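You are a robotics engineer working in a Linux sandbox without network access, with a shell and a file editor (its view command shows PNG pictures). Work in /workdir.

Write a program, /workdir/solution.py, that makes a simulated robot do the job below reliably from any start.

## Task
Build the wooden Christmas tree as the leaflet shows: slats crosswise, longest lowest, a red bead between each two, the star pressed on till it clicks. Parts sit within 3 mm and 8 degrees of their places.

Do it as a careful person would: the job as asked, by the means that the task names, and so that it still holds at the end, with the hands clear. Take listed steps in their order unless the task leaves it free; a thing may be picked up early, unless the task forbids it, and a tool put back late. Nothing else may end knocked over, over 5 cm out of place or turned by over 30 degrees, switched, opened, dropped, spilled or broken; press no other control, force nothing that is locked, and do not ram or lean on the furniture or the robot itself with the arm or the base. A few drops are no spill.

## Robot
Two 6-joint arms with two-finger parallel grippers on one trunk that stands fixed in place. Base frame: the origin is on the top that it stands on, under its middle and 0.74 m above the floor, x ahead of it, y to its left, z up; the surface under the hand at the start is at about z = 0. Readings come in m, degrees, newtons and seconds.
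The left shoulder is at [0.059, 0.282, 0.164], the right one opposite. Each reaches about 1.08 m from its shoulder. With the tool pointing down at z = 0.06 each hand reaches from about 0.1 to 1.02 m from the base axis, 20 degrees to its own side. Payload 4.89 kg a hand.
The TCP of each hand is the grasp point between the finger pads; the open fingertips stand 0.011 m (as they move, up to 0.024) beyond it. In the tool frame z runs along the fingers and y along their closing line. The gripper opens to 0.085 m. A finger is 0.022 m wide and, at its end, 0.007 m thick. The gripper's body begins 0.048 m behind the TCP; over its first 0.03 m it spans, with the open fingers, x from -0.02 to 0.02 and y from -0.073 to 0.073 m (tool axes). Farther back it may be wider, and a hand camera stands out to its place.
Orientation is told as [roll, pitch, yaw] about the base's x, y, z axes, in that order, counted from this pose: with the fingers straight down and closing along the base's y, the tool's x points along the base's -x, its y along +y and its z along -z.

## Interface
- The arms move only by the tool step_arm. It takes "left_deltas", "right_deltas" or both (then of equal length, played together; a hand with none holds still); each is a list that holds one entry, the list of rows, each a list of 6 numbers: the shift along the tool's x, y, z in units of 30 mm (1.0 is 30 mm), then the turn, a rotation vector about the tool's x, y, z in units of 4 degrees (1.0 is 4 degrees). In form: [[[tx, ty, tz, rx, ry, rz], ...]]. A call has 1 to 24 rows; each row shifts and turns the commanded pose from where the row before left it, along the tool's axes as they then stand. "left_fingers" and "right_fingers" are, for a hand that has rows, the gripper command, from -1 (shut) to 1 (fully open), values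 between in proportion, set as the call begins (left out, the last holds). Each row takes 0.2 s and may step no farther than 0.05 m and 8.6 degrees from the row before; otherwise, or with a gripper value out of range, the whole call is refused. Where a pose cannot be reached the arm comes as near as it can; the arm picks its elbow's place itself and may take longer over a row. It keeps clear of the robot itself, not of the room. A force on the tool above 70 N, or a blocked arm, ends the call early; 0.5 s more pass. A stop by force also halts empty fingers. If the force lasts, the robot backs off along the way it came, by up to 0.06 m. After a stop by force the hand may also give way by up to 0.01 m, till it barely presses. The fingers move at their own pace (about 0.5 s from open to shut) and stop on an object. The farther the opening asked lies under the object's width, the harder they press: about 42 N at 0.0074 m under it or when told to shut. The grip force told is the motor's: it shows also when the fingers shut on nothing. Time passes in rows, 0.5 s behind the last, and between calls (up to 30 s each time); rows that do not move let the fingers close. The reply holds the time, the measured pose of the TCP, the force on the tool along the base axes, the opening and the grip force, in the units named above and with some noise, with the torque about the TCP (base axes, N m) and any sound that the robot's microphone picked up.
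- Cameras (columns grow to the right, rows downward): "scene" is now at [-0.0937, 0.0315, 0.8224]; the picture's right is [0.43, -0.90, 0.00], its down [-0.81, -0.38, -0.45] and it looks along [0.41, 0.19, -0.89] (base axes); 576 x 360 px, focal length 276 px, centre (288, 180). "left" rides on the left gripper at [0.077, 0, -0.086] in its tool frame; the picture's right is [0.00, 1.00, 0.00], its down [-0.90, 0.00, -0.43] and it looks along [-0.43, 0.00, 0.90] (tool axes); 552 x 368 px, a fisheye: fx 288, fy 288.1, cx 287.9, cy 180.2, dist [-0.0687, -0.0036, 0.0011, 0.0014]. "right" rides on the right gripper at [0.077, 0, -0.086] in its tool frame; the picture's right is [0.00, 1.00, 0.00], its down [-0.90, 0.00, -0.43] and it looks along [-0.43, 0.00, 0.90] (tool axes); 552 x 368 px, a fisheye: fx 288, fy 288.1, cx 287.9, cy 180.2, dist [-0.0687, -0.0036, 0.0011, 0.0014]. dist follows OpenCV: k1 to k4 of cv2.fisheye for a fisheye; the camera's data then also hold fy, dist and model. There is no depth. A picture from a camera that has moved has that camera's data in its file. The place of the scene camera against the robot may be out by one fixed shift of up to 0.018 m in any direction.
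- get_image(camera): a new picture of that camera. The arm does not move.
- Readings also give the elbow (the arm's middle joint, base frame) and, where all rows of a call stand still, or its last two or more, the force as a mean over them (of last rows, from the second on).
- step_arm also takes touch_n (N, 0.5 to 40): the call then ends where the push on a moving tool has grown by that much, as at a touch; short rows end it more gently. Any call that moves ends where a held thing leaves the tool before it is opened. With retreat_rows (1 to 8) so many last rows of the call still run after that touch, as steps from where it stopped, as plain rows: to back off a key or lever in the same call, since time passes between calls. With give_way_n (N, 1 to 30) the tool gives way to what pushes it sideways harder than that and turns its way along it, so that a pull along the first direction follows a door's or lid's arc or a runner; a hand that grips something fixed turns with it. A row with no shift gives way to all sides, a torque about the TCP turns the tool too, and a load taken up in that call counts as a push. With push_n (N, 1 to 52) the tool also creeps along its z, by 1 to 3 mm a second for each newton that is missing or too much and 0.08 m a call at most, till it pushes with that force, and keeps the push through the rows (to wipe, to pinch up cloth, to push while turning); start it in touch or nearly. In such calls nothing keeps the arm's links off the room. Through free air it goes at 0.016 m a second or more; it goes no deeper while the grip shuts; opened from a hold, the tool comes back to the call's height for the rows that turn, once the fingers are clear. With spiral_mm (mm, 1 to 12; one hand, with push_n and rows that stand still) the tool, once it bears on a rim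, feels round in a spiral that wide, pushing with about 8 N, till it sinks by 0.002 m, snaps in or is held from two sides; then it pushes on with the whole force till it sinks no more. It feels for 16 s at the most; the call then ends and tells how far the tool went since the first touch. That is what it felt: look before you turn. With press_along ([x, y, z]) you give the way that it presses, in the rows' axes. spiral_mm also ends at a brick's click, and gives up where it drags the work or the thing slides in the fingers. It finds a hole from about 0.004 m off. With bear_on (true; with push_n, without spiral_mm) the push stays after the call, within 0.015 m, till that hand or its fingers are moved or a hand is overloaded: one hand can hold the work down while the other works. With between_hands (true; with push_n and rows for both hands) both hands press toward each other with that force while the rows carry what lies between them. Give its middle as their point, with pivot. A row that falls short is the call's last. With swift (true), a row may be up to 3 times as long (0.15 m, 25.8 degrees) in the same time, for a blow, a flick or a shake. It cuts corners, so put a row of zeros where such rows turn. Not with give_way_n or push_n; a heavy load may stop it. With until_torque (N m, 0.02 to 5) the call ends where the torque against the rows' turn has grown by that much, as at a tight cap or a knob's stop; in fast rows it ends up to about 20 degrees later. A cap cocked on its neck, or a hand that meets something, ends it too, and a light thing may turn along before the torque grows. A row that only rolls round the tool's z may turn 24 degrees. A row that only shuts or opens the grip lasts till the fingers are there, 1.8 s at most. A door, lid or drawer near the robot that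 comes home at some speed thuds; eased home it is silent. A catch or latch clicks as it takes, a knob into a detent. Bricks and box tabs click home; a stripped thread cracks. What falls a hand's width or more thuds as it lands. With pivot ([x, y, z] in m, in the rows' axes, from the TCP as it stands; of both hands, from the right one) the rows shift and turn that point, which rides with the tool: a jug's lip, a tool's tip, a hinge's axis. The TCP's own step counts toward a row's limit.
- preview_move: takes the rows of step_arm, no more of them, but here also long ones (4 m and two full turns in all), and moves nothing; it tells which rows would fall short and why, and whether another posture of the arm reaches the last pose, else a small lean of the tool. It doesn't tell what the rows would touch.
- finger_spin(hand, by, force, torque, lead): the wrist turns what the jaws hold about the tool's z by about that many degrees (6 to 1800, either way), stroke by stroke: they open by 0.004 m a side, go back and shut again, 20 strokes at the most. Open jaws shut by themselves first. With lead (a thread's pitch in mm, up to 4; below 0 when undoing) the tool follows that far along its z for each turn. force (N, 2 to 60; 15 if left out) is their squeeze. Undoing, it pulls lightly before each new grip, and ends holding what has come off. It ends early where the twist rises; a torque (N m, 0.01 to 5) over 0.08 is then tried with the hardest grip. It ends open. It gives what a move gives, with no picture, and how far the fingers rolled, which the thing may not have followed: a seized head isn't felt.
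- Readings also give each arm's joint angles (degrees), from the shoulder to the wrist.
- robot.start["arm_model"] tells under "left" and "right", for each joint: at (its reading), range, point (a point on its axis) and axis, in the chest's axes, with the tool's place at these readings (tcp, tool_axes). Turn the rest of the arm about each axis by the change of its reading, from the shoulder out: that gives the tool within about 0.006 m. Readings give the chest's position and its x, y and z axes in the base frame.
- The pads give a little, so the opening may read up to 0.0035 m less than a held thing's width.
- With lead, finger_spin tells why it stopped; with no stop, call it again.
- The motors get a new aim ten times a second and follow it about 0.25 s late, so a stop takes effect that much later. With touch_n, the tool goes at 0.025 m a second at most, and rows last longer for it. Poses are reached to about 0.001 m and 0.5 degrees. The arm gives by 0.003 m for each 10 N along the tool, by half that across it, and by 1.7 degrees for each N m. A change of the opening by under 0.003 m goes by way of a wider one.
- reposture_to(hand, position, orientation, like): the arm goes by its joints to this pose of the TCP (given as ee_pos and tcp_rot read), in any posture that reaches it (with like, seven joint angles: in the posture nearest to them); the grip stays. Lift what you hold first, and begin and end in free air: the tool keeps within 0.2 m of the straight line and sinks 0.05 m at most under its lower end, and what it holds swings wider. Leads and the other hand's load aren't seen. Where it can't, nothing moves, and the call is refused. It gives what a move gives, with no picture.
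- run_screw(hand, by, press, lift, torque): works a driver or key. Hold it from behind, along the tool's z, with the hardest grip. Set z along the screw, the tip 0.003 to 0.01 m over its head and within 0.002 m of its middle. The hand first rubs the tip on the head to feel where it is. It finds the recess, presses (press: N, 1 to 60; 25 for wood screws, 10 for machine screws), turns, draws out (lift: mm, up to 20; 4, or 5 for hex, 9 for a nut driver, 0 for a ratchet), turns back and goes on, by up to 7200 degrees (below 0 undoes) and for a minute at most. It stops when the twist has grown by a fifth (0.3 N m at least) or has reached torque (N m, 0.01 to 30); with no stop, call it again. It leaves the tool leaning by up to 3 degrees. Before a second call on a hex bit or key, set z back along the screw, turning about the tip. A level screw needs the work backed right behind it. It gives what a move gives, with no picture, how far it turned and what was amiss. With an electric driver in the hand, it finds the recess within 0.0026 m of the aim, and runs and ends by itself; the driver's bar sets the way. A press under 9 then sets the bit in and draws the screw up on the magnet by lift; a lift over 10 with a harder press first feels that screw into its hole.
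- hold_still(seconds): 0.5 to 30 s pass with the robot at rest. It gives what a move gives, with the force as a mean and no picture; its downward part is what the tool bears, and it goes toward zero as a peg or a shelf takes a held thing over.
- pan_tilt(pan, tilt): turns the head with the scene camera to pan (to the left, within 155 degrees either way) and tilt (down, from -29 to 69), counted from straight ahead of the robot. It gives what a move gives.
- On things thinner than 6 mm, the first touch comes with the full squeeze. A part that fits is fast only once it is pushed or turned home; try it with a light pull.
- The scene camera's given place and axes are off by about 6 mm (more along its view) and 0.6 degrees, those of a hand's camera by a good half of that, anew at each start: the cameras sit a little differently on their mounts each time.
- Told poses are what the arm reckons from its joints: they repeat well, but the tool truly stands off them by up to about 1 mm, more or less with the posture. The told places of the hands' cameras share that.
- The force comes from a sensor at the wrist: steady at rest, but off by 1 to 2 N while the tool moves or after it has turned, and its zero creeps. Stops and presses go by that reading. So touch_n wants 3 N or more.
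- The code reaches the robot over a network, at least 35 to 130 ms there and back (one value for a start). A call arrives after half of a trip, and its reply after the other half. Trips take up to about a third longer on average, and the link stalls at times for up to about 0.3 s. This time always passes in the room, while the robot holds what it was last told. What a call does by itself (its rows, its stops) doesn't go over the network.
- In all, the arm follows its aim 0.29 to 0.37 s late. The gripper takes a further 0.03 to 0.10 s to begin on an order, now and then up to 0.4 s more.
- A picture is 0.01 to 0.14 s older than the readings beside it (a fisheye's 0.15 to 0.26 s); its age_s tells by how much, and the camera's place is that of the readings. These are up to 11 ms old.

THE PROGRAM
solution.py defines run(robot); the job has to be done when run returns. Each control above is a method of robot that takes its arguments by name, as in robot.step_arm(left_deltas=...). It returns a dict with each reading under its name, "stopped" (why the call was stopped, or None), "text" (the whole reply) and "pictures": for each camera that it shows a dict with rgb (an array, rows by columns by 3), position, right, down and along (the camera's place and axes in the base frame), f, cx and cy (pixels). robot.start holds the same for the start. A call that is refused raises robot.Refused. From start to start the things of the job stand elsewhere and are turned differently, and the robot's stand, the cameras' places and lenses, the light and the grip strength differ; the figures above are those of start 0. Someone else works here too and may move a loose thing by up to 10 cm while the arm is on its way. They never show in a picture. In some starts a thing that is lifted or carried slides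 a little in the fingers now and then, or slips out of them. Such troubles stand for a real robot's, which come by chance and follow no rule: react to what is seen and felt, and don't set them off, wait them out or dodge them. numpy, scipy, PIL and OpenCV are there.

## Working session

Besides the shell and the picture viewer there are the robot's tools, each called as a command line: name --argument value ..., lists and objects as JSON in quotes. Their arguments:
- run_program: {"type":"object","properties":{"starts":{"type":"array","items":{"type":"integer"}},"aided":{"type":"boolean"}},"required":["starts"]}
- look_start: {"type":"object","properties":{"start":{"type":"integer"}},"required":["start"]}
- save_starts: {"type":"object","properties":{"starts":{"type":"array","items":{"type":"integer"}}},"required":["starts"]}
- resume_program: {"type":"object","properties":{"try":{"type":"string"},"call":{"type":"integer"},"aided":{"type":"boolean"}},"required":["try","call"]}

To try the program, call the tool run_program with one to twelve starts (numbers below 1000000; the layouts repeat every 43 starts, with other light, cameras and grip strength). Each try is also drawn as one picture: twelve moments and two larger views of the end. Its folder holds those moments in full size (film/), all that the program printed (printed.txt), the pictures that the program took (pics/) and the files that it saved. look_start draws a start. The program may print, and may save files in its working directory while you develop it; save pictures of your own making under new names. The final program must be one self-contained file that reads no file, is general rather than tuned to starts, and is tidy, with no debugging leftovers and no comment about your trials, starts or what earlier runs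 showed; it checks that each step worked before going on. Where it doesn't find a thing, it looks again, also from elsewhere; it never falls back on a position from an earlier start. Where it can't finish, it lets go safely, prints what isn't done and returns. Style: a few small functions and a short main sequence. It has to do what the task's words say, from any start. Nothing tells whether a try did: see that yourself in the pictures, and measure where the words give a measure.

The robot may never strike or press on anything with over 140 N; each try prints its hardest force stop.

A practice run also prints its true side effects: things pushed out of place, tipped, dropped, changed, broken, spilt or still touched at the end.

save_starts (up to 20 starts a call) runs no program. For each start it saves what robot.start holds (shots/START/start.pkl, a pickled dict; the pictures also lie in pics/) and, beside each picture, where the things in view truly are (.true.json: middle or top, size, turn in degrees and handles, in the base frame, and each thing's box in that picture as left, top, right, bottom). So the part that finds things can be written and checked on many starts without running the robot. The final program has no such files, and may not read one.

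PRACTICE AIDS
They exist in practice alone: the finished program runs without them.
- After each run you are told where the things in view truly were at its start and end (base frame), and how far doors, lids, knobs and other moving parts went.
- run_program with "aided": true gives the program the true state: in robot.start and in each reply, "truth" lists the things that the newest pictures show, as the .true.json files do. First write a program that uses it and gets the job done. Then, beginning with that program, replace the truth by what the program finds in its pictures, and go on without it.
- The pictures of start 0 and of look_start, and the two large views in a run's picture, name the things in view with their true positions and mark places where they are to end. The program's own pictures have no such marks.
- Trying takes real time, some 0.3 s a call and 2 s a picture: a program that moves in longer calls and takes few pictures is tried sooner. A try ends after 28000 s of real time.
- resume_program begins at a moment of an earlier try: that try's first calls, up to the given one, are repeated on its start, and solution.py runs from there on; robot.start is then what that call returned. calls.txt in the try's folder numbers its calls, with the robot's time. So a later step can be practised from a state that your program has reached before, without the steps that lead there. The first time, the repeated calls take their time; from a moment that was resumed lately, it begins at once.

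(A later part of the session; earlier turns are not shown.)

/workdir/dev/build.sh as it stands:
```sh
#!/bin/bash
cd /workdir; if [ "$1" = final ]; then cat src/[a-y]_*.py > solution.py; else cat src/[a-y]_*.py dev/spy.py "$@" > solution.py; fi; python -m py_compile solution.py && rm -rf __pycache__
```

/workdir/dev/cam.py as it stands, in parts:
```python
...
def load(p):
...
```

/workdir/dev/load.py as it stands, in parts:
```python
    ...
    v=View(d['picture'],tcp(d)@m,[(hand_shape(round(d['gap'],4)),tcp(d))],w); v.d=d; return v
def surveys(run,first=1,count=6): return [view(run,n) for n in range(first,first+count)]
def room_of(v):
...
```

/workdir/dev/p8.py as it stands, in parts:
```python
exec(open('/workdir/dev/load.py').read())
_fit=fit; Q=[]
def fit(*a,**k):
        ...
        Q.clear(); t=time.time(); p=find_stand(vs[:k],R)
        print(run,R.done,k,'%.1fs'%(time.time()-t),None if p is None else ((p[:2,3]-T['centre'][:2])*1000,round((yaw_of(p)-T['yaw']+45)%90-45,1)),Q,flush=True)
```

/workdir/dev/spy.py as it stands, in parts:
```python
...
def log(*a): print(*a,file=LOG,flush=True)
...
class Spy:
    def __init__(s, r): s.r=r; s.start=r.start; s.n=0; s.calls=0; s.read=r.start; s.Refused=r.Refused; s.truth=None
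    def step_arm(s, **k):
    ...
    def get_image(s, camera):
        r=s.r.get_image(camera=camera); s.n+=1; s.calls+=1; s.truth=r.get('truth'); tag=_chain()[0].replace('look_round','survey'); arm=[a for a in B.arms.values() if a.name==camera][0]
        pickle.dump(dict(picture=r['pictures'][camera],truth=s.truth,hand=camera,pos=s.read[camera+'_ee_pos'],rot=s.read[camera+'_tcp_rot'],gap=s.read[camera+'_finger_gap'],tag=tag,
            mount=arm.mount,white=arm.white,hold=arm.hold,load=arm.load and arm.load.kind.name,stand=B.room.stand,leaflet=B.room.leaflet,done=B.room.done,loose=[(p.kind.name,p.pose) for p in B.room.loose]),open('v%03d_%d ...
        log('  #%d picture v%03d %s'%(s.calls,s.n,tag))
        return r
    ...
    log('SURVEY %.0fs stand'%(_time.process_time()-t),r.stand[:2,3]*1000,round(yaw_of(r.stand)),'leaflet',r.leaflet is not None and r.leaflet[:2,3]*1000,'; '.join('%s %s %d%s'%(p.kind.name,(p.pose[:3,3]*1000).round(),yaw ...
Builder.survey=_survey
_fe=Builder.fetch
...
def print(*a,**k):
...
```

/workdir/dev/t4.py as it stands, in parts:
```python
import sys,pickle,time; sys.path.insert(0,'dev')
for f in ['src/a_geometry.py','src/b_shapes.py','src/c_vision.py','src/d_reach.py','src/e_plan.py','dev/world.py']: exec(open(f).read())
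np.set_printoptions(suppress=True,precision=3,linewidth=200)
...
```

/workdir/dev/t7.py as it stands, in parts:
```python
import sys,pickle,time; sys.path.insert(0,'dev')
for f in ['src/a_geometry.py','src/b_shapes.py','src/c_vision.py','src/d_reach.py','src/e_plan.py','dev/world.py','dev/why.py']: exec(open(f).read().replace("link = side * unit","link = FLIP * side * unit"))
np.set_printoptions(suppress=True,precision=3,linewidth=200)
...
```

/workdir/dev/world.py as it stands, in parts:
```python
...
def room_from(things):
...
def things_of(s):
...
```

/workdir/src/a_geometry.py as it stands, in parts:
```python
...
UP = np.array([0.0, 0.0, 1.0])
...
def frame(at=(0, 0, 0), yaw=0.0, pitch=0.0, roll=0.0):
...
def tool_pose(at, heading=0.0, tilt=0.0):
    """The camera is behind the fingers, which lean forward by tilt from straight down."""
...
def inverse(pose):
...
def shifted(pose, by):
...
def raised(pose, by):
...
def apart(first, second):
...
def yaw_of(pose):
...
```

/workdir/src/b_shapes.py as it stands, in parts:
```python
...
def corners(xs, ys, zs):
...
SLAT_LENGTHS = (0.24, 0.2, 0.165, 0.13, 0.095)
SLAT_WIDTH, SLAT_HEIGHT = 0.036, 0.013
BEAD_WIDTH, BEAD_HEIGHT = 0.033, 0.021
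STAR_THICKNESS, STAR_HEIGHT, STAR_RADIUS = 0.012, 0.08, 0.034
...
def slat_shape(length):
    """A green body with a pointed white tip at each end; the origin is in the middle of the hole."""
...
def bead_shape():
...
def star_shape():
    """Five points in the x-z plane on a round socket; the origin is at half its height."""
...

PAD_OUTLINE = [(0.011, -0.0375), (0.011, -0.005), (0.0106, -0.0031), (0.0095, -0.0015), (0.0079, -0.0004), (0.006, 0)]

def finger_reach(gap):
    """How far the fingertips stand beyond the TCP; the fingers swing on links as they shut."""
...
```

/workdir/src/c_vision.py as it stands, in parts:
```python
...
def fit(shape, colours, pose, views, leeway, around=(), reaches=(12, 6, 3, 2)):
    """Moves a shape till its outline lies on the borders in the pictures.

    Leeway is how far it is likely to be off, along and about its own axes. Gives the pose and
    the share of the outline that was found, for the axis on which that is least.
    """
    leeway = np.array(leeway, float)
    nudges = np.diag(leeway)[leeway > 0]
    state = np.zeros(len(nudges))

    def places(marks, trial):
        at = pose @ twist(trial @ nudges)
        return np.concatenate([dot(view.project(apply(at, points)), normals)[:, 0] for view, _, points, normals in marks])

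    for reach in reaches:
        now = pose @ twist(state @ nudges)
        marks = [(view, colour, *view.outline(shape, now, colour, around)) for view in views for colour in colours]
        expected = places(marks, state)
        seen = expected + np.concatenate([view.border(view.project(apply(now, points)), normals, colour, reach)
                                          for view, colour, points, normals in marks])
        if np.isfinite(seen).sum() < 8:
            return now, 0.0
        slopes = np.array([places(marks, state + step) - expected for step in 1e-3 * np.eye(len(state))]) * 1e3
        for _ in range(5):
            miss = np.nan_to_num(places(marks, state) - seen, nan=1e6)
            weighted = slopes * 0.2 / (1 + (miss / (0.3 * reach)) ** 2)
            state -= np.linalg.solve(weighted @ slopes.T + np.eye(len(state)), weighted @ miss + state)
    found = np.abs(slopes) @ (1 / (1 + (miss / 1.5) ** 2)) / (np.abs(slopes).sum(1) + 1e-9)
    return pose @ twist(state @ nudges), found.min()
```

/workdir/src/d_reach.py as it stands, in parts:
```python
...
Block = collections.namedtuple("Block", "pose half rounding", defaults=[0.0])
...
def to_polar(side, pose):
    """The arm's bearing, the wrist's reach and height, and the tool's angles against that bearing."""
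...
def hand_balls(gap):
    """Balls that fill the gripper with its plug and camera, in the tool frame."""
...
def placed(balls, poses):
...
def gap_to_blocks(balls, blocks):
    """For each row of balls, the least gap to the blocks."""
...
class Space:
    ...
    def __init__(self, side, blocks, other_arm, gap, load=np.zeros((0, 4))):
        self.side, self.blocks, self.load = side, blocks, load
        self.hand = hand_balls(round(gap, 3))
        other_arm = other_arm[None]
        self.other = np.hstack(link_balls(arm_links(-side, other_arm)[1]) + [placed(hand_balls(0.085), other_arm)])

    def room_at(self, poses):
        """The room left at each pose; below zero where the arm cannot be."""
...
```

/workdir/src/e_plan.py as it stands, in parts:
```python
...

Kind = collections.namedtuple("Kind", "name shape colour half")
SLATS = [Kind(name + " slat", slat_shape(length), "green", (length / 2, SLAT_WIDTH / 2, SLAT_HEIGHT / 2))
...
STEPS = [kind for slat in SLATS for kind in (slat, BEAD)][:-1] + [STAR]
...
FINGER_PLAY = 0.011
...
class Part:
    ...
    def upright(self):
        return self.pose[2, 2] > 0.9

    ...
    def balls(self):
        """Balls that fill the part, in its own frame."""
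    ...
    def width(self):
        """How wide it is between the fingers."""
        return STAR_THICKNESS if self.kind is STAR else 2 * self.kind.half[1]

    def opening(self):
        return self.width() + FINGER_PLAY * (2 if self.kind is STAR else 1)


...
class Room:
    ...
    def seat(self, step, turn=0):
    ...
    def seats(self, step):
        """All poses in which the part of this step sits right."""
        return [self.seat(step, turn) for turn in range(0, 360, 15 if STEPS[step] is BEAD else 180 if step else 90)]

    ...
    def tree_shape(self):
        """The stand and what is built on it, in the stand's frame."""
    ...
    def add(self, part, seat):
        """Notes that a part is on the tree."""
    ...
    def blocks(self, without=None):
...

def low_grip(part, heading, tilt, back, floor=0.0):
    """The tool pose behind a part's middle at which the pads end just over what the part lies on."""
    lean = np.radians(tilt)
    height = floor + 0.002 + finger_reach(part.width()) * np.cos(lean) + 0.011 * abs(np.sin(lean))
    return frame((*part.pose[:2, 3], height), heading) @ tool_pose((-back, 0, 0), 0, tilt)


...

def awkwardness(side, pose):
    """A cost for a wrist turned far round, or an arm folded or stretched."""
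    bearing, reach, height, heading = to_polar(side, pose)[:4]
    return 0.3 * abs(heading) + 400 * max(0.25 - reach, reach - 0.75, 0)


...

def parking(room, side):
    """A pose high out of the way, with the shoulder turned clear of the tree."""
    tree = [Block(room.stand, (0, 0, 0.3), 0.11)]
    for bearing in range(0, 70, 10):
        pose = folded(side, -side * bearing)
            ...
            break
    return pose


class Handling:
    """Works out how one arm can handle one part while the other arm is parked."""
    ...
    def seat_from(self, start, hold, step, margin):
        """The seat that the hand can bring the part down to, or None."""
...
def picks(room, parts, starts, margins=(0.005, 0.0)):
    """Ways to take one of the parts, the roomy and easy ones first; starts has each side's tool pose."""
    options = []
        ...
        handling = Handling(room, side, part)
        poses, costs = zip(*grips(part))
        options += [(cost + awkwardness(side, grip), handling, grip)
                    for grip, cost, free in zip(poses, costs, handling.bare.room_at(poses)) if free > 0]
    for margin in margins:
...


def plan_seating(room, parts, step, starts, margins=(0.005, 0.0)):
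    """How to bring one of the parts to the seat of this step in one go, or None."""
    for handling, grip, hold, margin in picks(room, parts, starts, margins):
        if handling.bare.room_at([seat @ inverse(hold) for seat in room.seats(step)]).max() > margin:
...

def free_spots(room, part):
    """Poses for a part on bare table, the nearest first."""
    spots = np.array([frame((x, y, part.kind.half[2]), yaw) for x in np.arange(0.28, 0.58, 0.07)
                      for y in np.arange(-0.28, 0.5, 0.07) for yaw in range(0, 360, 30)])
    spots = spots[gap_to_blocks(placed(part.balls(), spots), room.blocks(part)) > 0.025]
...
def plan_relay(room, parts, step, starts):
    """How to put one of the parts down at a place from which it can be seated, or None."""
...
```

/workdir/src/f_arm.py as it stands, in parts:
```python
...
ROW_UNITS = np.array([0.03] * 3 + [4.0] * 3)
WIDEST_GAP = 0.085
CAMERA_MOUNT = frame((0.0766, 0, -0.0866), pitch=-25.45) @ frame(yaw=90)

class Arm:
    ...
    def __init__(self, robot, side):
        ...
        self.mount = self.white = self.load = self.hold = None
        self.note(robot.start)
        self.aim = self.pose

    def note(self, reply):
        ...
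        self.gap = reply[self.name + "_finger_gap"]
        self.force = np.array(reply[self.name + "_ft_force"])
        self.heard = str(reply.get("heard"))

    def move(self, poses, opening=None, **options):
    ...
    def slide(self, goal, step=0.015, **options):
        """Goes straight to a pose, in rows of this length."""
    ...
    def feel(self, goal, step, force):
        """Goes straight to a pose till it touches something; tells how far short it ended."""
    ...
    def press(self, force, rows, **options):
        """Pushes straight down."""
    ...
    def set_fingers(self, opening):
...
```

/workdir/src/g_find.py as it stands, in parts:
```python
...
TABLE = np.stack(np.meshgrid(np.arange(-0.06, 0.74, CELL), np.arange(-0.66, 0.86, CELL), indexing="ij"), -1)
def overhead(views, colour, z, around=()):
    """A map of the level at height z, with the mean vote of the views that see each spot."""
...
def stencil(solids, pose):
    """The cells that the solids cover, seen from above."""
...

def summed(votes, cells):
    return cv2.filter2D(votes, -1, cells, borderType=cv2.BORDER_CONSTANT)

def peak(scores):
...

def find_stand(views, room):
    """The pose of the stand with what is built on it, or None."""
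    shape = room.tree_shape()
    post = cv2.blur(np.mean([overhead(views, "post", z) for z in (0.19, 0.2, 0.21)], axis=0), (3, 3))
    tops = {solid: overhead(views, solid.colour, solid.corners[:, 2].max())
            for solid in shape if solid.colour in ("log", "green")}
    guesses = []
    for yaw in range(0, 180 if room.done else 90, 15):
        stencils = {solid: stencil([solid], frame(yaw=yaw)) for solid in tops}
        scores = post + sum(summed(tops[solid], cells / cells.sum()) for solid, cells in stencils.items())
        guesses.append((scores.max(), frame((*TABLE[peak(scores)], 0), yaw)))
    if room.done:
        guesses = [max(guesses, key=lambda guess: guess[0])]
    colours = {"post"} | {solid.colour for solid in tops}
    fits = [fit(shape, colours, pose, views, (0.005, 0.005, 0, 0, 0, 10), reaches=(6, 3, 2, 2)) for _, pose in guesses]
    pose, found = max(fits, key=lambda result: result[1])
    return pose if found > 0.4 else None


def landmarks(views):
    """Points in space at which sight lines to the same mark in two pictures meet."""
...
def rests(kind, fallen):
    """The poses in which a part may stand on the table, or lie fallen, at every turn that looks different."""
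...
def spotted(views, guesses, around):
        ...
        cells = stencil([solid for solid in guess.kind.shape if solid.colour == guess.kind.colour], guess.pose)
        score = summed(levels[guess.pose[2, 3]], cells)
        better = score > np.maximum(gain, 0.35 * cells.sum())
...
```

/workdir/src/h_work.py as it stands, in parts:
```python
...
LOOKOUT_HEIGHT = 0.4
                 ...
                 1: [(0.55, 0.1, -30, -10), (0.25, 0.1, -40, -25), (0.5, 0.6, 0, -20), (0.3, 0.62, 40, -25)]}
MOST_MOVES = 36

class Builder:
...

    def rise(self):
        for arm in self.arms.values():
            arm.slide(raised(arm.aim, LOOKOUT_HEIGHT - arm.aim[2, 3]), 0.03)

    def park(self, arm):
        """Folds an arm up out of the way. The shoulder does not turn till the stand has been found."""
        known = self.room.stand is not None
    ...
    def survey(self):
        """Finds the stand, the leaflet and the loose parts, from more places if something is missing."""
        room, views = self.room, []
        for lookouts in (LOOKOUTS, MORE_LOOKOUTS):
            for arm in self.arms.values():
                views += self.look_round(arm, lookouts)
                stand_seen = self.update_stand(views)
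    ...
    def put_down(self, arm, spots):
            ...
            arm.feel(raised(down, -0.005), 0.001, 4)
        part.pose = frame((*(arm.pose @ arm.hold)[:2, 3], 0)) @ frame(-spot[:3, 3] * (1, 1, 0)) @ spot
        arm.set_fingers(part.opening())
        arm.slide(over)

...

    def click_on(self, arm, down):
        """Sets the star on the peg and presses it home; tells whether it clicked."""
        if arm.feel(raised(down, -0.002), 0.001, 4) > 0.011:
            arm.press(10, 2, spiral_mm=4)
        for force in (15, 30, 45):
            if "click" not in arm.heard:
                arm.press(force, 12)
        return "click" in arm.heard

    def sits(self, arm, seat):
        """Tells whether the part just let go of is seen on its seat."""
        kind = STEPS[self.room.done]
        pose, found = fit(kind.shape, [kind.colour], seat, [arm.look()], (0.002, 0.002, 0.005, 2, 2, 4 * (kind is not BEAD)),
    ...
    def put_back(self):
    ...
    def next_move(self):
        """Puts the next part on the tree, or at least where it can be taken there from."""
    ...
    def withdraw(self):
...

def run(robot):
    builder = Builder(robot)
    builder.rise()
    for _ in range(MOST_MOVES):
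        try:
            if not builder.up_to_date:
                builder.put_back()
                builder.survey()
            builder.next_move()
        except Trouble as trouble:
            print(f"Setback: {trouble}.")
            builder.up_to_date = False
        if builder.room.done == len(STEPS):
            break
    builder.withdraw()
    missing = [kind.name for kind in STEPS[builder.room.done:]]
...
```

```bash
cd /workdir; python - <<'EOF'
p='src/g_find.py'; s=open(p).read()
a=s.index('def find_stand'); b=s.index('def landmarks')
s=s[:a]+'''def find_stand(views, room):
    """The pose of the stand with what is built on it, or None."""
    shape, yaws = room.tree_shape(), range(0, 180 if room.done else 90, 15)
    post = cv2.blur(np.mean([overhead(views, "post", z) for z in (0.19, 0.2, 0.21)], axis=0), (3, 3))
    tops = [(solid, overhead(views, solid.colour, solid.corners[:, 2].max()))
            for solid in shape if solid.colour in ("log", "green")]
    scores = np.array([post + sum(agreement(votes, stencil([solid], frame(yaw=yaw))) for solid, votes in tops)
                       for yaw in yaws])
    turn, *cell = peak(scores)
    pose = frame((*TABLE[tuple(cell)], 0), yaws[turn])
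    pose, found = fit(shape, ["log", "post", "green"], pose, views, (0.005, 0.005, 0, 0, 0, 10), reaches=(6, 3, 2))
    if not room.done:
        fits = [fit(shape, ["post"], pose @ frame(yaw=yaw), views, (0.002, 0.002, 0, 0, 0, 10), reaches=(4, 2, 2))
                for yaw in yaws]
        pose, found = max(fits, key=lambda result: result[1])
    return pose if found > 0.4 else None


'''+s[b:]
s=s.replace('''def summed(votes, cells):
    return cv2.filter2D(votes, -1, cells, borderType=cv2.BORDER_CONSTANT)''','''def agreement(votes, cells):
    """For each spot of a map, the mean vote under a stencil laid there."""
    return cv2.filter2D(votes, -1, cells / cells.sum(), borderType=cv2.BORDER_CONSTANT)''')
s=s.replace('''summed(levels[guess.pose[2, 3]], cells)''','''agreement(levels[guess.pose[2, 3]], cells) * cells.sum()''')
open(p,'w').write(s)
p='src/c_vision.py'; s=open(p).read()
s=s.replace('''    leeway = np.array(leeway, float)
''','''    leeway, colours = np.array(leeway, float), sorted({solid.colour for solid in shape} & set(colours))
''')
open(p,'w').write(s)
p='dev/load.py'; s=open(p).read()
s=s.replace("for n in range(first,first+count)]","for n in range(first,first+count) if glob.glob(f'/workdir/runs/{run}/v{n:03d}*survey.pkl')]")
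open(p,'w').write(s)
EOF
sed -i "s/round((yaw_of(p)-T\['yaw'\]+45)%90-45,1))/round(float(yaw_of(p)-T['yaw']+45)%90-45,1))/" dev/p8.py
export OMP_NUM_THREADS=1; python dev/p8.py 0 > /tmp/o0 & python dev/p8.py 1 > /tmp/o1; wait; cat /tmp/o0 /tmp/o1 | sed 's/array//'
```

```text
007_start0 0 3 0.6s (([-3.72,  1.64]), 2.8) [0.71, 0.83, 0.86, 0.86, 0.85, 0.75, 0.77]
007_start0 0 6 0.9s (([-1.89, -0.92]), 1.4) [0.5, 0.8, 0.82, 0.83, 0.8, 0.76, 0.76]
007_start3 0 3 0.7s (([0.77, 0.02]), 1.2) [0.67, 0.75, 0.78, 0.79, 0.8, 0.64, 0.71]
007_start3 0 6 1.4s (([-0.41, -1.64]), -1.1) [0.59, 0.78, 0.78, 0.78, 0.78, 0.65, 0.66]
007_start5 0 3 0.7s (([ 0.04, -0.28]), -1.6) [0.73, 0.66, 0.71, 0.75, 0.77, 0.76, 0.67]
007_start5 0 6 1.4s (([0.52, 0.07]), -3.9) [0.66, 0.59, 0.71, 0.72, 0.76, 0.74, 0.61]
007_start7 0 3 0.7s (([1.27, 0.38]), 0.1) [0.69, 0.84, 0.85, 0.85, 0.82, 0.68, 0.65]
007_start7 0 6 1.2s (([0.02, 3.12]), -0.5) [0.63, 0.62, 0.7, 0.67, 0.65, 0.6, 0.58]
007_start9 0 3 0.7s (([-0.29,  0.58]), -2.7) [0.66, 0.8, 0.8, 0.83, 0.84, 0.77, 0.66]
007_start9 0 6 1.5s (([0.12, 0.87]), -4.8) [0.61, 0.81, 0.78, 0.73, 0.81, 0.82, 0.82]
007_start11 0 3 0.6s (([-0.3 , -1.79]), -0.0) [0.73, 0.75, 0.76, 0.53, 0.84, 0.82, 0.75]
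007_start11 0 6 1.3s (([-0.06, -0.14]), -0.1) [0.62, 0.79, 0.81, 0.79, 0.74, 0.73, 0.67]
006_start1 0 3 0.7s (([-2.53,  0.07]), -2.1) [0.59, 0.71, 0.71, 0.82, 0.83, 0.84, 0.79]
006_start1 0 6 1.3s (([-2.37, -0.64]), 7.4) [0.58, 0.74, 0.74, 0.73, 0.68, 0.67, 0.69]
008_start3 9 3 1.3s (([-0.72, -0.73]), -0.4) [0.72]
008_start3 9 6 2.1s (([-1.24, -1.76]), -0.6) [0.66]
008_start5 4 3 0.7s (([-0.44, -1.23]), 0.1) [0.77]
008_start5 4 6 1.2s (([-0.13, -0.51]), 0.2) [0.72]
008_start5 9 3 1.3s (([-0.01, -0.99]), 0.4) [0.77]
008_start5 9 6 2.1s (([ 0.17, -0.52]), 0.2) [0.72]
007_start2 0 3 0.8s (([1.04, 0.55]), -1.1) [0.76, 0.75, 0.82, 0.82, 0.58, 0.52, 0.76]
007_start2 0 6 1.3s (([ 1.18, -0.05]), -2.0) [0.7, 0.87, 0.87, 0.88, 0.86, 0.6, 0.88]
007_start4 0 3 0.7s (([ 0.01, -0.79]), 2.7) [0.65, 0.79, 0.78, 0.8, 0.71, 0.54, 0.8]
007_start4 0 6 1.3s (([ 0.1 , -0.93]), -0.3) [0.52, 0.53, 0.76, 0.75, 0.72, 0.72, 0.66]
007_start6 0 3 0.8s (([-1.  ,  1.51]), -1.9) [0.74, 0.74, 0.78, 0.81, 0.79, 0.8, 0.69]
007_start6 0 6 1.4s (([-1.18,  0.9 ]), 9.5) [0.53, 0.67, 0.79, 0.79, 0.79, 0.8, 0.77]
007_start8 0 3 0.7s (([-2.3 ,  1.17]), -3.3) [0.59, 0.64, 0.78, 0.77, 0.77, 0.72, 0.59]
007_start8 0 6 1.4s (([-0.06,  3.02]), -1.9) [0.52, 0.63, 0.58, 0.57, 0.64, 0.69, 0.63]
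007_start10 0 3 0.7s (([0.1 , 0.04]), -6.0) [0.53, 0.74, 0.69, 0.83, 0.86, 0.86, 0.74]
007_start10 0 6 1.4s (([ 0.19, -0.61]), -4.4) [0.66, 0.85, 0.84, 0.84, 0.82, 0.65, 0.77]
007_start12 0 3 0.7s (([-0.53, -0.79]), -4.5) [0.49, 0.75, 0.77, 0.8, 0.77, 0.74, 0.76]
007_start12 0 6 1.4s (([0.37, 1.06]), -3.3) [0.49, 0.69, 0.67, 0.7, 0.63, 0.55, 0.7]
008_start3 0 3 0.7s (([ 0.43, -0.08]), 1.3) [0.68, 0.76, 0.78, 0.79, 0.8, 0.63, 0.72]
008_start3 0 6 1.3s (([-0.48, -1.33]), -0.7) [0.55, 0.79, 0.79, 0.79, 0.77, 0.66, 0.63]
008_start5 0 3 0.7s (([ 0.09, -0.05]), -2.4) [0.74, 0.63, 0.66, 0.76, 0.76, 0.74, 0.66]
008_start5 0 6 1.3s (([0.58, 0.26]), 1.4) [0.62, 0.58, 0.71, 0.74, 0.75, 0.74, 0.62]
008_start5 7 3 1.1s (([ 0.36, -0.87]), 0.2) [0.77]
008_start5 7 6 1.9s (([0.91, 0.34]), 0.2) [0.7]
```

```bash
cd /workdir; python - <<'EOF'
def sub(p,*pairs):
    s=open(p).read()
    for a,b in pairs:
        assert s.count(a)==1,(p,a,s.count(a))
        s=s.replace(a,b)
    open(p,'w').write(s)
def cut(p,a,b,new):
    s=open(p).read(); i=s.index(a); j=s.index(b,i); open(p,'w').write(s[:i]+new+s[j:])
P='src/e_plan.py'
cut(P,'Kind = collections','STEPS = ','''Kind = collections.namedtuple("Kind", "name shape colour half turns")
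Kind.__doc__ = "A sort of part, with its half sizes and the turns that leave it looking the same."
SLATS = [Kind(name + " slat", slat_shape(length), "green", (length / 2, SLAT_WIDTH / 2, SLAT_HEIGHT / 2),
              [frame(yaw=yaw, roll=roll) for roll in (0, 180) for yaw in (0, 180)])
         for name, length in zip(("longest", "long", "middle", "short", "shortest"), SLAT_LENGTHS)]
BEAD = Kind("bead", bead_shape(), "red", (BEAD_WIDTH / 2, BEAD_WIDTH / 2, BEAD_HEIGHT / 2),
            [frame(yaw=yaw, roll=roll) for roll in (0, 180) for yaw in range(0, 360, 15)])
STAR = Kind("star", star_shape(), "gold", (0.0323, 0.014, STAR_HEIGHT / 2), [frame(), frame(yaw=180)])
''')
sub(P,('return self.pose[2, 2] > 0.9','return abs(self.pose[2, 2]) > 0.75'),
('''        return STAR_THICKNESS if self.kind is STAR else 2 * self.kind.half[1]

    def opening(self):
        return self.width() + FINGER_PLAY * (2 if self.kind is STAR else 1)
''','''        if self.kind is STAR:
            return STAR_THICKNESS if self.upright() else 2 * STAR.half[0]
        return 2 * self.kind.half[1]

    def opening(self):
        return min(self.width() + FINGER_PLAY * (2 if self.kind is STAR else 1), WIDEST_GAP)
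'''),
('''        return [self.seat(step, turn) for turn in range(0, 360, 15 if STEPS[step] is BEAD else 180 if step else 90)]''',
'''        return [self.seat(step, quarter) @ turn for quarter in ((0,) if step else (0, 90)) for turn in STEPS[step].turns]'''),
('''    for handling, grip, hold, margin in picks(room, parts, starts, margins):''',
'''    for handling, grip, hold, margin in picks(room, [part for part in parts if part.upright()], starts, margins):'''),
('''        poses, costs = zip(*grips(part))
        options += [(cost + awkwardness(side, grip), handling, grip)
                    for grip, cost, free in zip(poses, costs, handling.bare.room_at(poses)) if free > 0]''',
'''        ways = grips(part)
        room_left = handling.bare.room_at([grip for grip, _ in ways]) if ways else []
        options += [(cost + awkwardness(side, grip), handling, grip)
                    for (grip, cost), free in zip(ways, room_left) if free > 0]'''),
('''    spots = np.array([frame((x, y, part.kind.half[2]), yaw) for x in np.arange(0.28, 0.58, 0.07)
                      for y in np.arange(-0.28, 0.5, 0.07) for yaw in range(0, 360, 30)])''',
'''    spots = np.array([frame((x, y, part.kind.half[2]), yaw, 0, roll) for x in np.arange(0.28, 0.58, 0.07)
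                      for y in np.arange(-0.28, 0.5, 0.07) for yaw in range(0, 360, 30)
                      for roll in ((0,) if part.kind is STAR else (0, 180))])'''),
)
cut(P,'def low_grip','def awkwardness','''def low_grip(kind, tilt, back):
    """The tool pose, so far from a part's middle, at which the pads end just over its underside."""
    lean = np.radians(tilt)
    height = 0.002 + finger_reach(2 * kind.half[1]) * np.cos(lean) + 0.011 * abs(np.sin(lean)) - kind.half[2]
    return tool_pose((-np.copysign(back, tilt), 0, height), 0, tilt)


def own_grips(part):
    """Tool poses in a part's own frame, each with a cost. Leaning lets the post pass, or stands a fallen part up."""
    kind = part.kind
    if kind is STAR and part.upright():
        return [(tool_pose(0.006 * UP, 0, tilt), abs(tilt) * 3) for tilt in (0, 15, -15, 30)]
    if kind is STAR:
        return [(frame(0.021 * UP, 90) @ tool_pose((-np.copysign(0.0135, tilt), 0, 0), 0, tilt), 0)
                for tilt in (58, 50, -50, -58)]
    if kind is BEAD:
        tilts = (20, 30, 40) if part.upright() else (40, 45, -45, -55)
        return [(low_grip(kind, tilt, 0.011), abs(tilt)) for tilt in tilts]
    return [(low_grip(kind, tilt, back), abs(tilt - 20) * 1.5 + 1000 * back)
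            for back in (*np.arange(0.01, kind.half[0] - 0.03, 0.012), kind.half[0] - 0.022)
            for tilt in (0, 10, 20, 30, 40, 46, -15, -30, -45, -55)]


def grips(part):
    """The grips that come from above to a part where it lies, with their costs."""
    ways = [(part.pose @ turn @ grip, cost) for grip, cost in own_grips(part) for turn in part.kind.turns]
    most_slant = 0.4 if part.upright() else 0.14
    return [(grip, cost) for grip, cost in ways if grip[2, 2] < -0.5 and abs(grip[2, 1]) < most_slant]


''')
sub('src/f_arm.py',('WIDEST_GAP = 0.085\n',''),
('''        self.force = np.array(reply[self.name + "_ft_force"])
        self.heard = str(reply.get("heard"))
''','''        self.heard += str(reply.get("heard") or "")
'''),
('''        self.note(robot.start)
''','''        self.heard = ""
        self.note(robot.start)
'''))
sub('src/b_shapes.py',('PAD_OUTLINE = ','WIDEST_GAP = 0.085\nPAD_OUTLINE = '))
sub('src/d_reach.py',('hand_balls(0.085)','hand_balls(WIDEST_GAP)'))
sub('src/g_find.py',('roll=97','roll=96'))
H='src/h_work.py'
cut(H,'    def click_on','    def sits','''    def click_on(self, arm, down):
        """Sets the star on the peg and presses it home; tells whether it clicked."""
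        arm.heard = ""
        if arm.feel(raised(down, -0.002), 0.001, 4) > 0.011:
            arm.press(10, 2, spiral_mm=4)
        for force in (12, 22, 32):
            arm.press(force, 10)
            if "snap" in arm.heard or "click" in arm.heard:
                return arm.pose[2, 3] < down[2, 3] + 0.004
        return False

''')
cut(H,'    def rise','    def park','''    def rise(self):
        for arm in self.arms.values():
            if arm.aim[2, 3] < LOOKOUT_HEIGHT:
                arm.slide(raised(arm.aim, LOOKOUT_HEIGHT - arm.aim[2, 3]), 0.03)

''')
sub(H,('MOST_MOVES = 36','MOST_TRIES = 7'),
('''        room, views = self.room, []
        for lookouts''','''        room, views = self.room, []
        if room.stand is None:
            self.rise()
        for lookouts'''),
('''        part.pose = frame((*(arm.pose @ arm.hold)[:2, 3], 0)) @ frame(-spot[:3, 3] * (1, 1, 0)) @ spot
        arm.set_fingers(part.opening())
''','''        landed = shifted(spot, (arm.pose @ arm.hold - spot)[:3, 3] * (1, 1, 0))
        arm.set_fingers(part.opening())
        part.pose = landed
'''))
cut(H,'def run(robot)','    builder.withdraw()','''def run(robot):
    builder, tries = Builder(robot), collections.Counter()
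    while builder.room.done < len(STEPS) and tries[builder.room.done] < MOST_TRIES:
        tries[builder.room.done] += 1
        try:
            if not builder.up_to_date:
                builder.put_back()
                builder.survey()
            builder.next_move()
        except Trouble as trouble:
            print(f"Setback: {trouble}.")
            builder.up_to_date = False
''')
EOF
cat > dev/t4.py <<'EOF'
import sys,pickle,time; sys.path.insert(0,'/workdir/dev')
exec(open('/workdir/dev/load.py').read())
def synth(s):
    room=room_from(things_of(s%20))
    if s<20: return room
    rng=np.random.default_rng(s); base=np.array([0.06,0.42])
    def jit(p,a,b): return frame(p[:3,3]+np.r_[rng.normal(0,a,2),0],yaw_of(p)+rng.normal(0,b))
    for k in range(100):
        st=jit(room.stand,0.025,45)
        if np.linalg.norm(st[:2,3]-base)>0.21 and min(gap_to_blocks(placed(p.balls(),p.pose[None]),[Block(st,(0,0,0.04),0.085)])[0] for p in room.loose)>0.02: room.stand=st; break
    for p in room.loose*2:
        for k in range(30):
            q=jit(p.pose,0.018,12); b=placed(p.balls(),q[None])
            if gap_to_blocks(b,room.blocks(p))[0]>0.02 and np.linalg.norm(q[:2,3]-base)>0.135 and gap_to_blocks(b,[Block(frame((*base,0)),(0,0,1),0.1)])[0]>0: p.pose=q; break
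    return room
def step_once(room,step):
    ps=[p for p in room.loose if p.kind is STEPS[step]]
    starts={k:parking(room,k) for k in(1,-1)}; pre=''
    plan=plan_seating(room,ps,step,starts) if ps else None
    if ps and not plan:
        r=plan_relay(room,ps,step,starts)
        if r: pre='lr'[r.side<0]+'%d>'%round(-to_polar(1,r.grip)[4]); r.part.pose=r.spot; plan=plan_seating(room,ps,step,starts)
    if plan:
        h=inverse(plan.part.pose)@plan.grip; seat=Handling(room,plan.side,plan.part).seat_from(plan.ready,inverse(h),step,0)
        room.add(plan.part,seat)
        return pre+'%s%d/%d'%('LR'[plan.side<0],round(-to_polar(1,plan.grip)[4]),round(1000*np.hypot(*h[:2,3])))
    room.done+=1
    if ps: room.loose.remove(ps[0]); return '***%s%d st%s'%(ps[0].pose[:2,3],yaw_of(ps[0].pose),room.stand[:2,3])
    return '?'
if __name__=='__main__':
  for s in map(int,sys.argv[1:]):
    room=synth(s); t=time.time()
    print(s,' '.join('%-8s'%step_once(room,step) for step in range(10)),'%.1fs'%(time.time()-t),flush=True)
EOF
export OMP_NUM_THREADS=1; python dev/t4.py $(seq 0 9) > /tmp/o0 & python dev/t4.py $(seq 10 19) > /tmp/o1; wait; cat /tmp/o0 /tmp/o1
```

```text
0 R40/10   R40/11   l46>L20/46 R40/11   L46/10   R30/11   L10/10   R20/11   R0/10    R0/0     3.1s
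1 L30/22   R40/11   L46/10   L40/11   L20/22   L30/11   R20/10   R20/11   L20/10   L0/0     2.1s
2 R40/10   R40/11   L-45/10  R40/11   L20/22   R30/11   L20/10   R20/11   R20/10   L0/0     2.0s
3 L30/22   L40/11   L40/10   R40/11   L20/22   R30/11   R20/10   L20/11   R10/10   R0/0     2.2s
4 L30/22   L40/11   L46/78   L40/11   L20/22   R30/11   L10/10   R20/11   L20/10   R0/0     1.9s
5 R30/22   R40/11   L30/22   R40/11   R30/10   R30/11   R20/10   R20/11   R20/10   R0/0     1.6s
6 L30/22   R40/11   R30/22   L40/11   L20/22   L30/11   R20/10   R20/11   R20/10   L0/0     2.0s
7 R40/10   L40/11   L-55/34  R40/11   L20/22   R30/11   L20/10   R20/11   R20/10   R0/0     2.4s
8 L30/22   R40/11   L30/22   L40/11   R30/22   L30/11   L10/10   R20/11   L20/10   R0/0     1.8s
9 L30/22   R40/11   R30/22   R40/11   L20/22   R30/11   R20/10   L20/11   L20/10   L0/0     1.9s
10 R30/22   R40/11   L46/46   R40/11   L20/22   R30/11   L20/10   R20/11   L20/10   L0/0     1.6s
11 L30/22   L40/11   L-45/10  R40/11   L20/22   R30/11   R20/10   R20/11   L20/10   L0/0     2.0s
12 L30/22   L40/11   L-55/22  L40/11   L20/22   R30/11   L10/10   R20/11   R20/10   L0/0     2.1s
13 L30/22   R40/11   L30/22   R40/11   L20/22   R30/11   L20/10   R20/11   R20/10   L0/0     1.9s
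14 R30/22   R40/11   L46/78   R40/11   L20/22   R30/11   R20/10   R20/11   R20/10   L0/0     1.7s
15 L30/22   R40/11   L-30/34  R40/11   L20/22   R30/11   L20/10   R20/11   R20/10   L0/0     1.9s
16 L30/22   L40/11   L-55/10  R40/11   L20/22   L30/11   R20/10   R20/11   L20/10   R0/0     1.8s
17 L30/22   L40/11   L40/10   L40/11   L20/22   L30/11   L20/10   L20/11   R20/10   R0/0     2.0s
18 R30/22   L40/11   L-55/22  R40/11   L20/22   R30/11   L20/10   R20/11   R0/10    L0/0     3.3s
19 L30/22   R40/11   L30/22   R40/11   L20/22   R30/11   R20/10   L20/11   R20/10   R0/0     2.1s
```

```bash
cd /workdir; cat > dev/t5.py <<'EOF'
exec(open('/workdir/dev/t4.py').read().split("if __name__")[0])
def scatter(s,step,fallen):
    room=synth(s%20); rng=np.random.default_rng(s)
    for k in range(step):
        p=[p for p in room.loose if p.kind is STEPS[k]][0]; room.add(p,room.seat(k))
    p=[p for p in room.loose if p.kind is STEPS[step]]
    for q in p[1:]: room.loose.remove(q)
    p=p[0]; R=rests(p.kind,fallen)
    while True:
        xy=room.stand[:2,3]+rng.normal(0,0.15,2); p.pose=shifted(R[rng.integers(len(R))],(*xy,0)); b=placed(p.balls(),p.pose[None])
        if 0<xy[0]<0.68 and gap_to_blocks(b,room.blocks(p)+[Block(frame((0.06,y,0)),(0,0,1),0.09) for y in(-0.42,0.42)])[0]>0: return room,p
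if __name__=='__main__':
  step,fallen=int(sys.argv[1]),int(sys.argv[2])
  for s in range(int(sys.argv[3]),int(sys.argv[4])):
    room,p=scatter(s,step,fallen); t=time.time(); d=apart(p.pose,room.stand); xy=p.pose[:2,3].copy()
    print(s,xy,'d%.3f'%d,step_once(room,step),'%.1fs'%(time.time()-t),flush=True)
EOF
export OMP_NUM_THREADS=1; python dev/t5.py 3 1 0 24 > /tmp/o0 & python dev/t5.py 9 1 0 24 > /tmp/o1; wait; paste /tmp/o0 /tmp/o1 | column -t -s $'\t'
```

```text
bash: column: command not found
```

```bash
cat /tmp/o0 /tmp/o1
```

```text
0 [0.18 0.41] d0.204 ***[0.18 0.41]165 st[0.13 0.21] 0.0s
1 [0.39 0.27] d0.135 l-50>L40/11 0.8s
2 [0.39 0.16] d0.179 r45>R40/11 0.6s
3 [0.31 0.09] d0.110 r35>L40/11 0.6s
4 [0.27 0.12] d0.103 ***[0.27 0.12]165 st[0.36 0.15] 0.0s
5 [0.39 0.3 ] d0.182 ***[0.39 0.3 ]89 st[0.33 0.13] 0.0s
6 [0.41 0.3 ] d0.154 ***[0.41 0.3 ]59 st[0.43 0.14] 0.0s
7 [0.13 0.09] d0.151 ***[0.13 0.09]135 st[0.26 0.16] 0.0s
8 [ 0.08 -0.13] d0.329 ***[ 0.08 -0.13]29 st[0.34 0.07] 0.0s
9 [0.27 0.16] d0.127 ***[0.27 0.16]15 st[0.39 0.12] 0.0s
10 [0.15 0.02] d0.199 ***[0.15 0.02]135 st[0.31 0.13] 0.0s
11 [0.32 0.41] d0.205 l-50>L40/11 0.5s
12 [0.46 0.39] d0.267 l-50>L40/11 0.6s
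13 [ 0.55 -0.19] d0.537 r-50>L40/11 0.7s
14 [0.38 0.01] d0.181 l-50>R40/11 0.4s
15 [0.18 0.25] d0.113 ***[0.18 0.25]89 st[0.26 0.17] 0.0s
16 [0.3 0.3] d0.131 l-50>L40/11 0.6s
17 [ 0.21 -0.21] d0.342 r-50>L40/11 0.6s
18 [ 0.25 -0.03] d0.182 r35>R40/11 0.4s
19 [0.33 0.23] d0.160 ***[0.33 0.23]59 st[0.39 0.08] 0.0s
20 [0.06 0.08] d0.156 ***[0.06 0.08]105 st[0.13 0.21] 0.0s
21 [0.4  0.38] d0.233 ***[0.4  0.38]75 st[0.34 0.15] 0.0s
22 [0.16 0.1 ] d0.119 ***[0.16 0.1 ]150 st[0.22 0.21] 0.0s
23 [0.05 0.22] d0.354 l-45>L40/11 0.6s
0 [0.18 0.41] d0.203 ***[0.18 0.41]-12 st[0.13 0.21] 0.1s
1 [0.39 0.27] d0.134 ***[0.39 0.27]12 st[0.34 0.15] 0.0s
2 [0.39 0.16] d0.179 r38>L0/0 0.4s
3 [ 0.36 -0.15] d0.305 r-46>R0/0 0.3s
4 [ 0.46 -0.1 ] d0.266 r38>L0/0 1.3s
5 [ 0.21 -0.07] d0.232 ***[ 0.21 -0.07]168 st[0.33 0.13] 0.0s
6 [0.41 0.3 ] d0.154 l-46>L0/0 0.4s
7 [0.13 0.09] d0.150 ***[0.13 0.09]-84 st[0.26 0.16] 0.0s
8 [ 0.08 -0.13] d0.329 r-46>R0/0 0.3s
9 [0.49 0.29] d0.198 l38>L-15/0 0.3s
10 [0.15 0.02] d0.198 ***[0.15 0.02]-84 st[0.31 0.13] 0.0s
11 [0.32 0.41] d0.204 ***[0.32 0.41]-156 st[0.31 0.2 ] 0.0s
12 [0.35 0.31] d0.157 ***[0.35 0.31]12 st[0.35 0.15] 0.0s
13 [ 0.55 -0.19] d0.537 r-46>R0/0 0.4s
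14 [0.38 0.01] d0.181 l-46>L-15/0 0.4s
15 [ 0.38 -0.05] d0.248 r-46>R0/0 0.3s
16 [0.3 0.3] d0.131 ***[0.3 0.3]-84 st[0.39 0.2 ] 0.0s
17 [ 0.21 -0.21] d0.341 l38>R0/0 0.3s
18 [ 0.25 -0.03] d0.182 r38>L0/0 0.3s
19 [0.33 0.23] d0.159 l-46>L0/0 0.3s
20 [0.06 0.08] d0.156 ***[0.06 0.08]-131 st[0.13 0.21] 0.0s
21 [0.4  0.38] d0.233 l-46>L0/0 0.3s
22 [0.29 0.39] d0.196 ***[0.29 0.39]119 st[0.22 0.21] 0.0s
23 [0.05 0.22] d0.354 l-46>L0/0 0.4s
```

```bash
cd /workdir; python - <<'EOF'
p='dev/spy.py'; s=open(p).read()
s=s.replace("""Builder.survey=_survey""","""    if r.done: log('TRUTH','; '.join('%s %s y%d t%d'%(t['name'].replace('green ','').replace('red spacer ',''),(np.array(t['centre'])*1000).round(),t['yaw'],t['tilt']) for t in SPY.seen.values() if np.linalg.norm(np.array(t['centre'][:2])-r.stand[:2,3])>0.006 and 'leaflet' not in t['name']))
    SPY.seen={}
Builder.survey=_survey""")
s=s.replace("s.truth=None","s.truth=None; s.seen={}")
s=s.replace("        log('  #%d picture","        if tag=='survey': s.seen.update({(t['name'],tuple(np.round(t['centre'],2))):t for t in s.truth or []})\n        log('  #%d picture")
open(p,'w').write(s)
EOF
dev/build.sh
```

```text
(no output)
```

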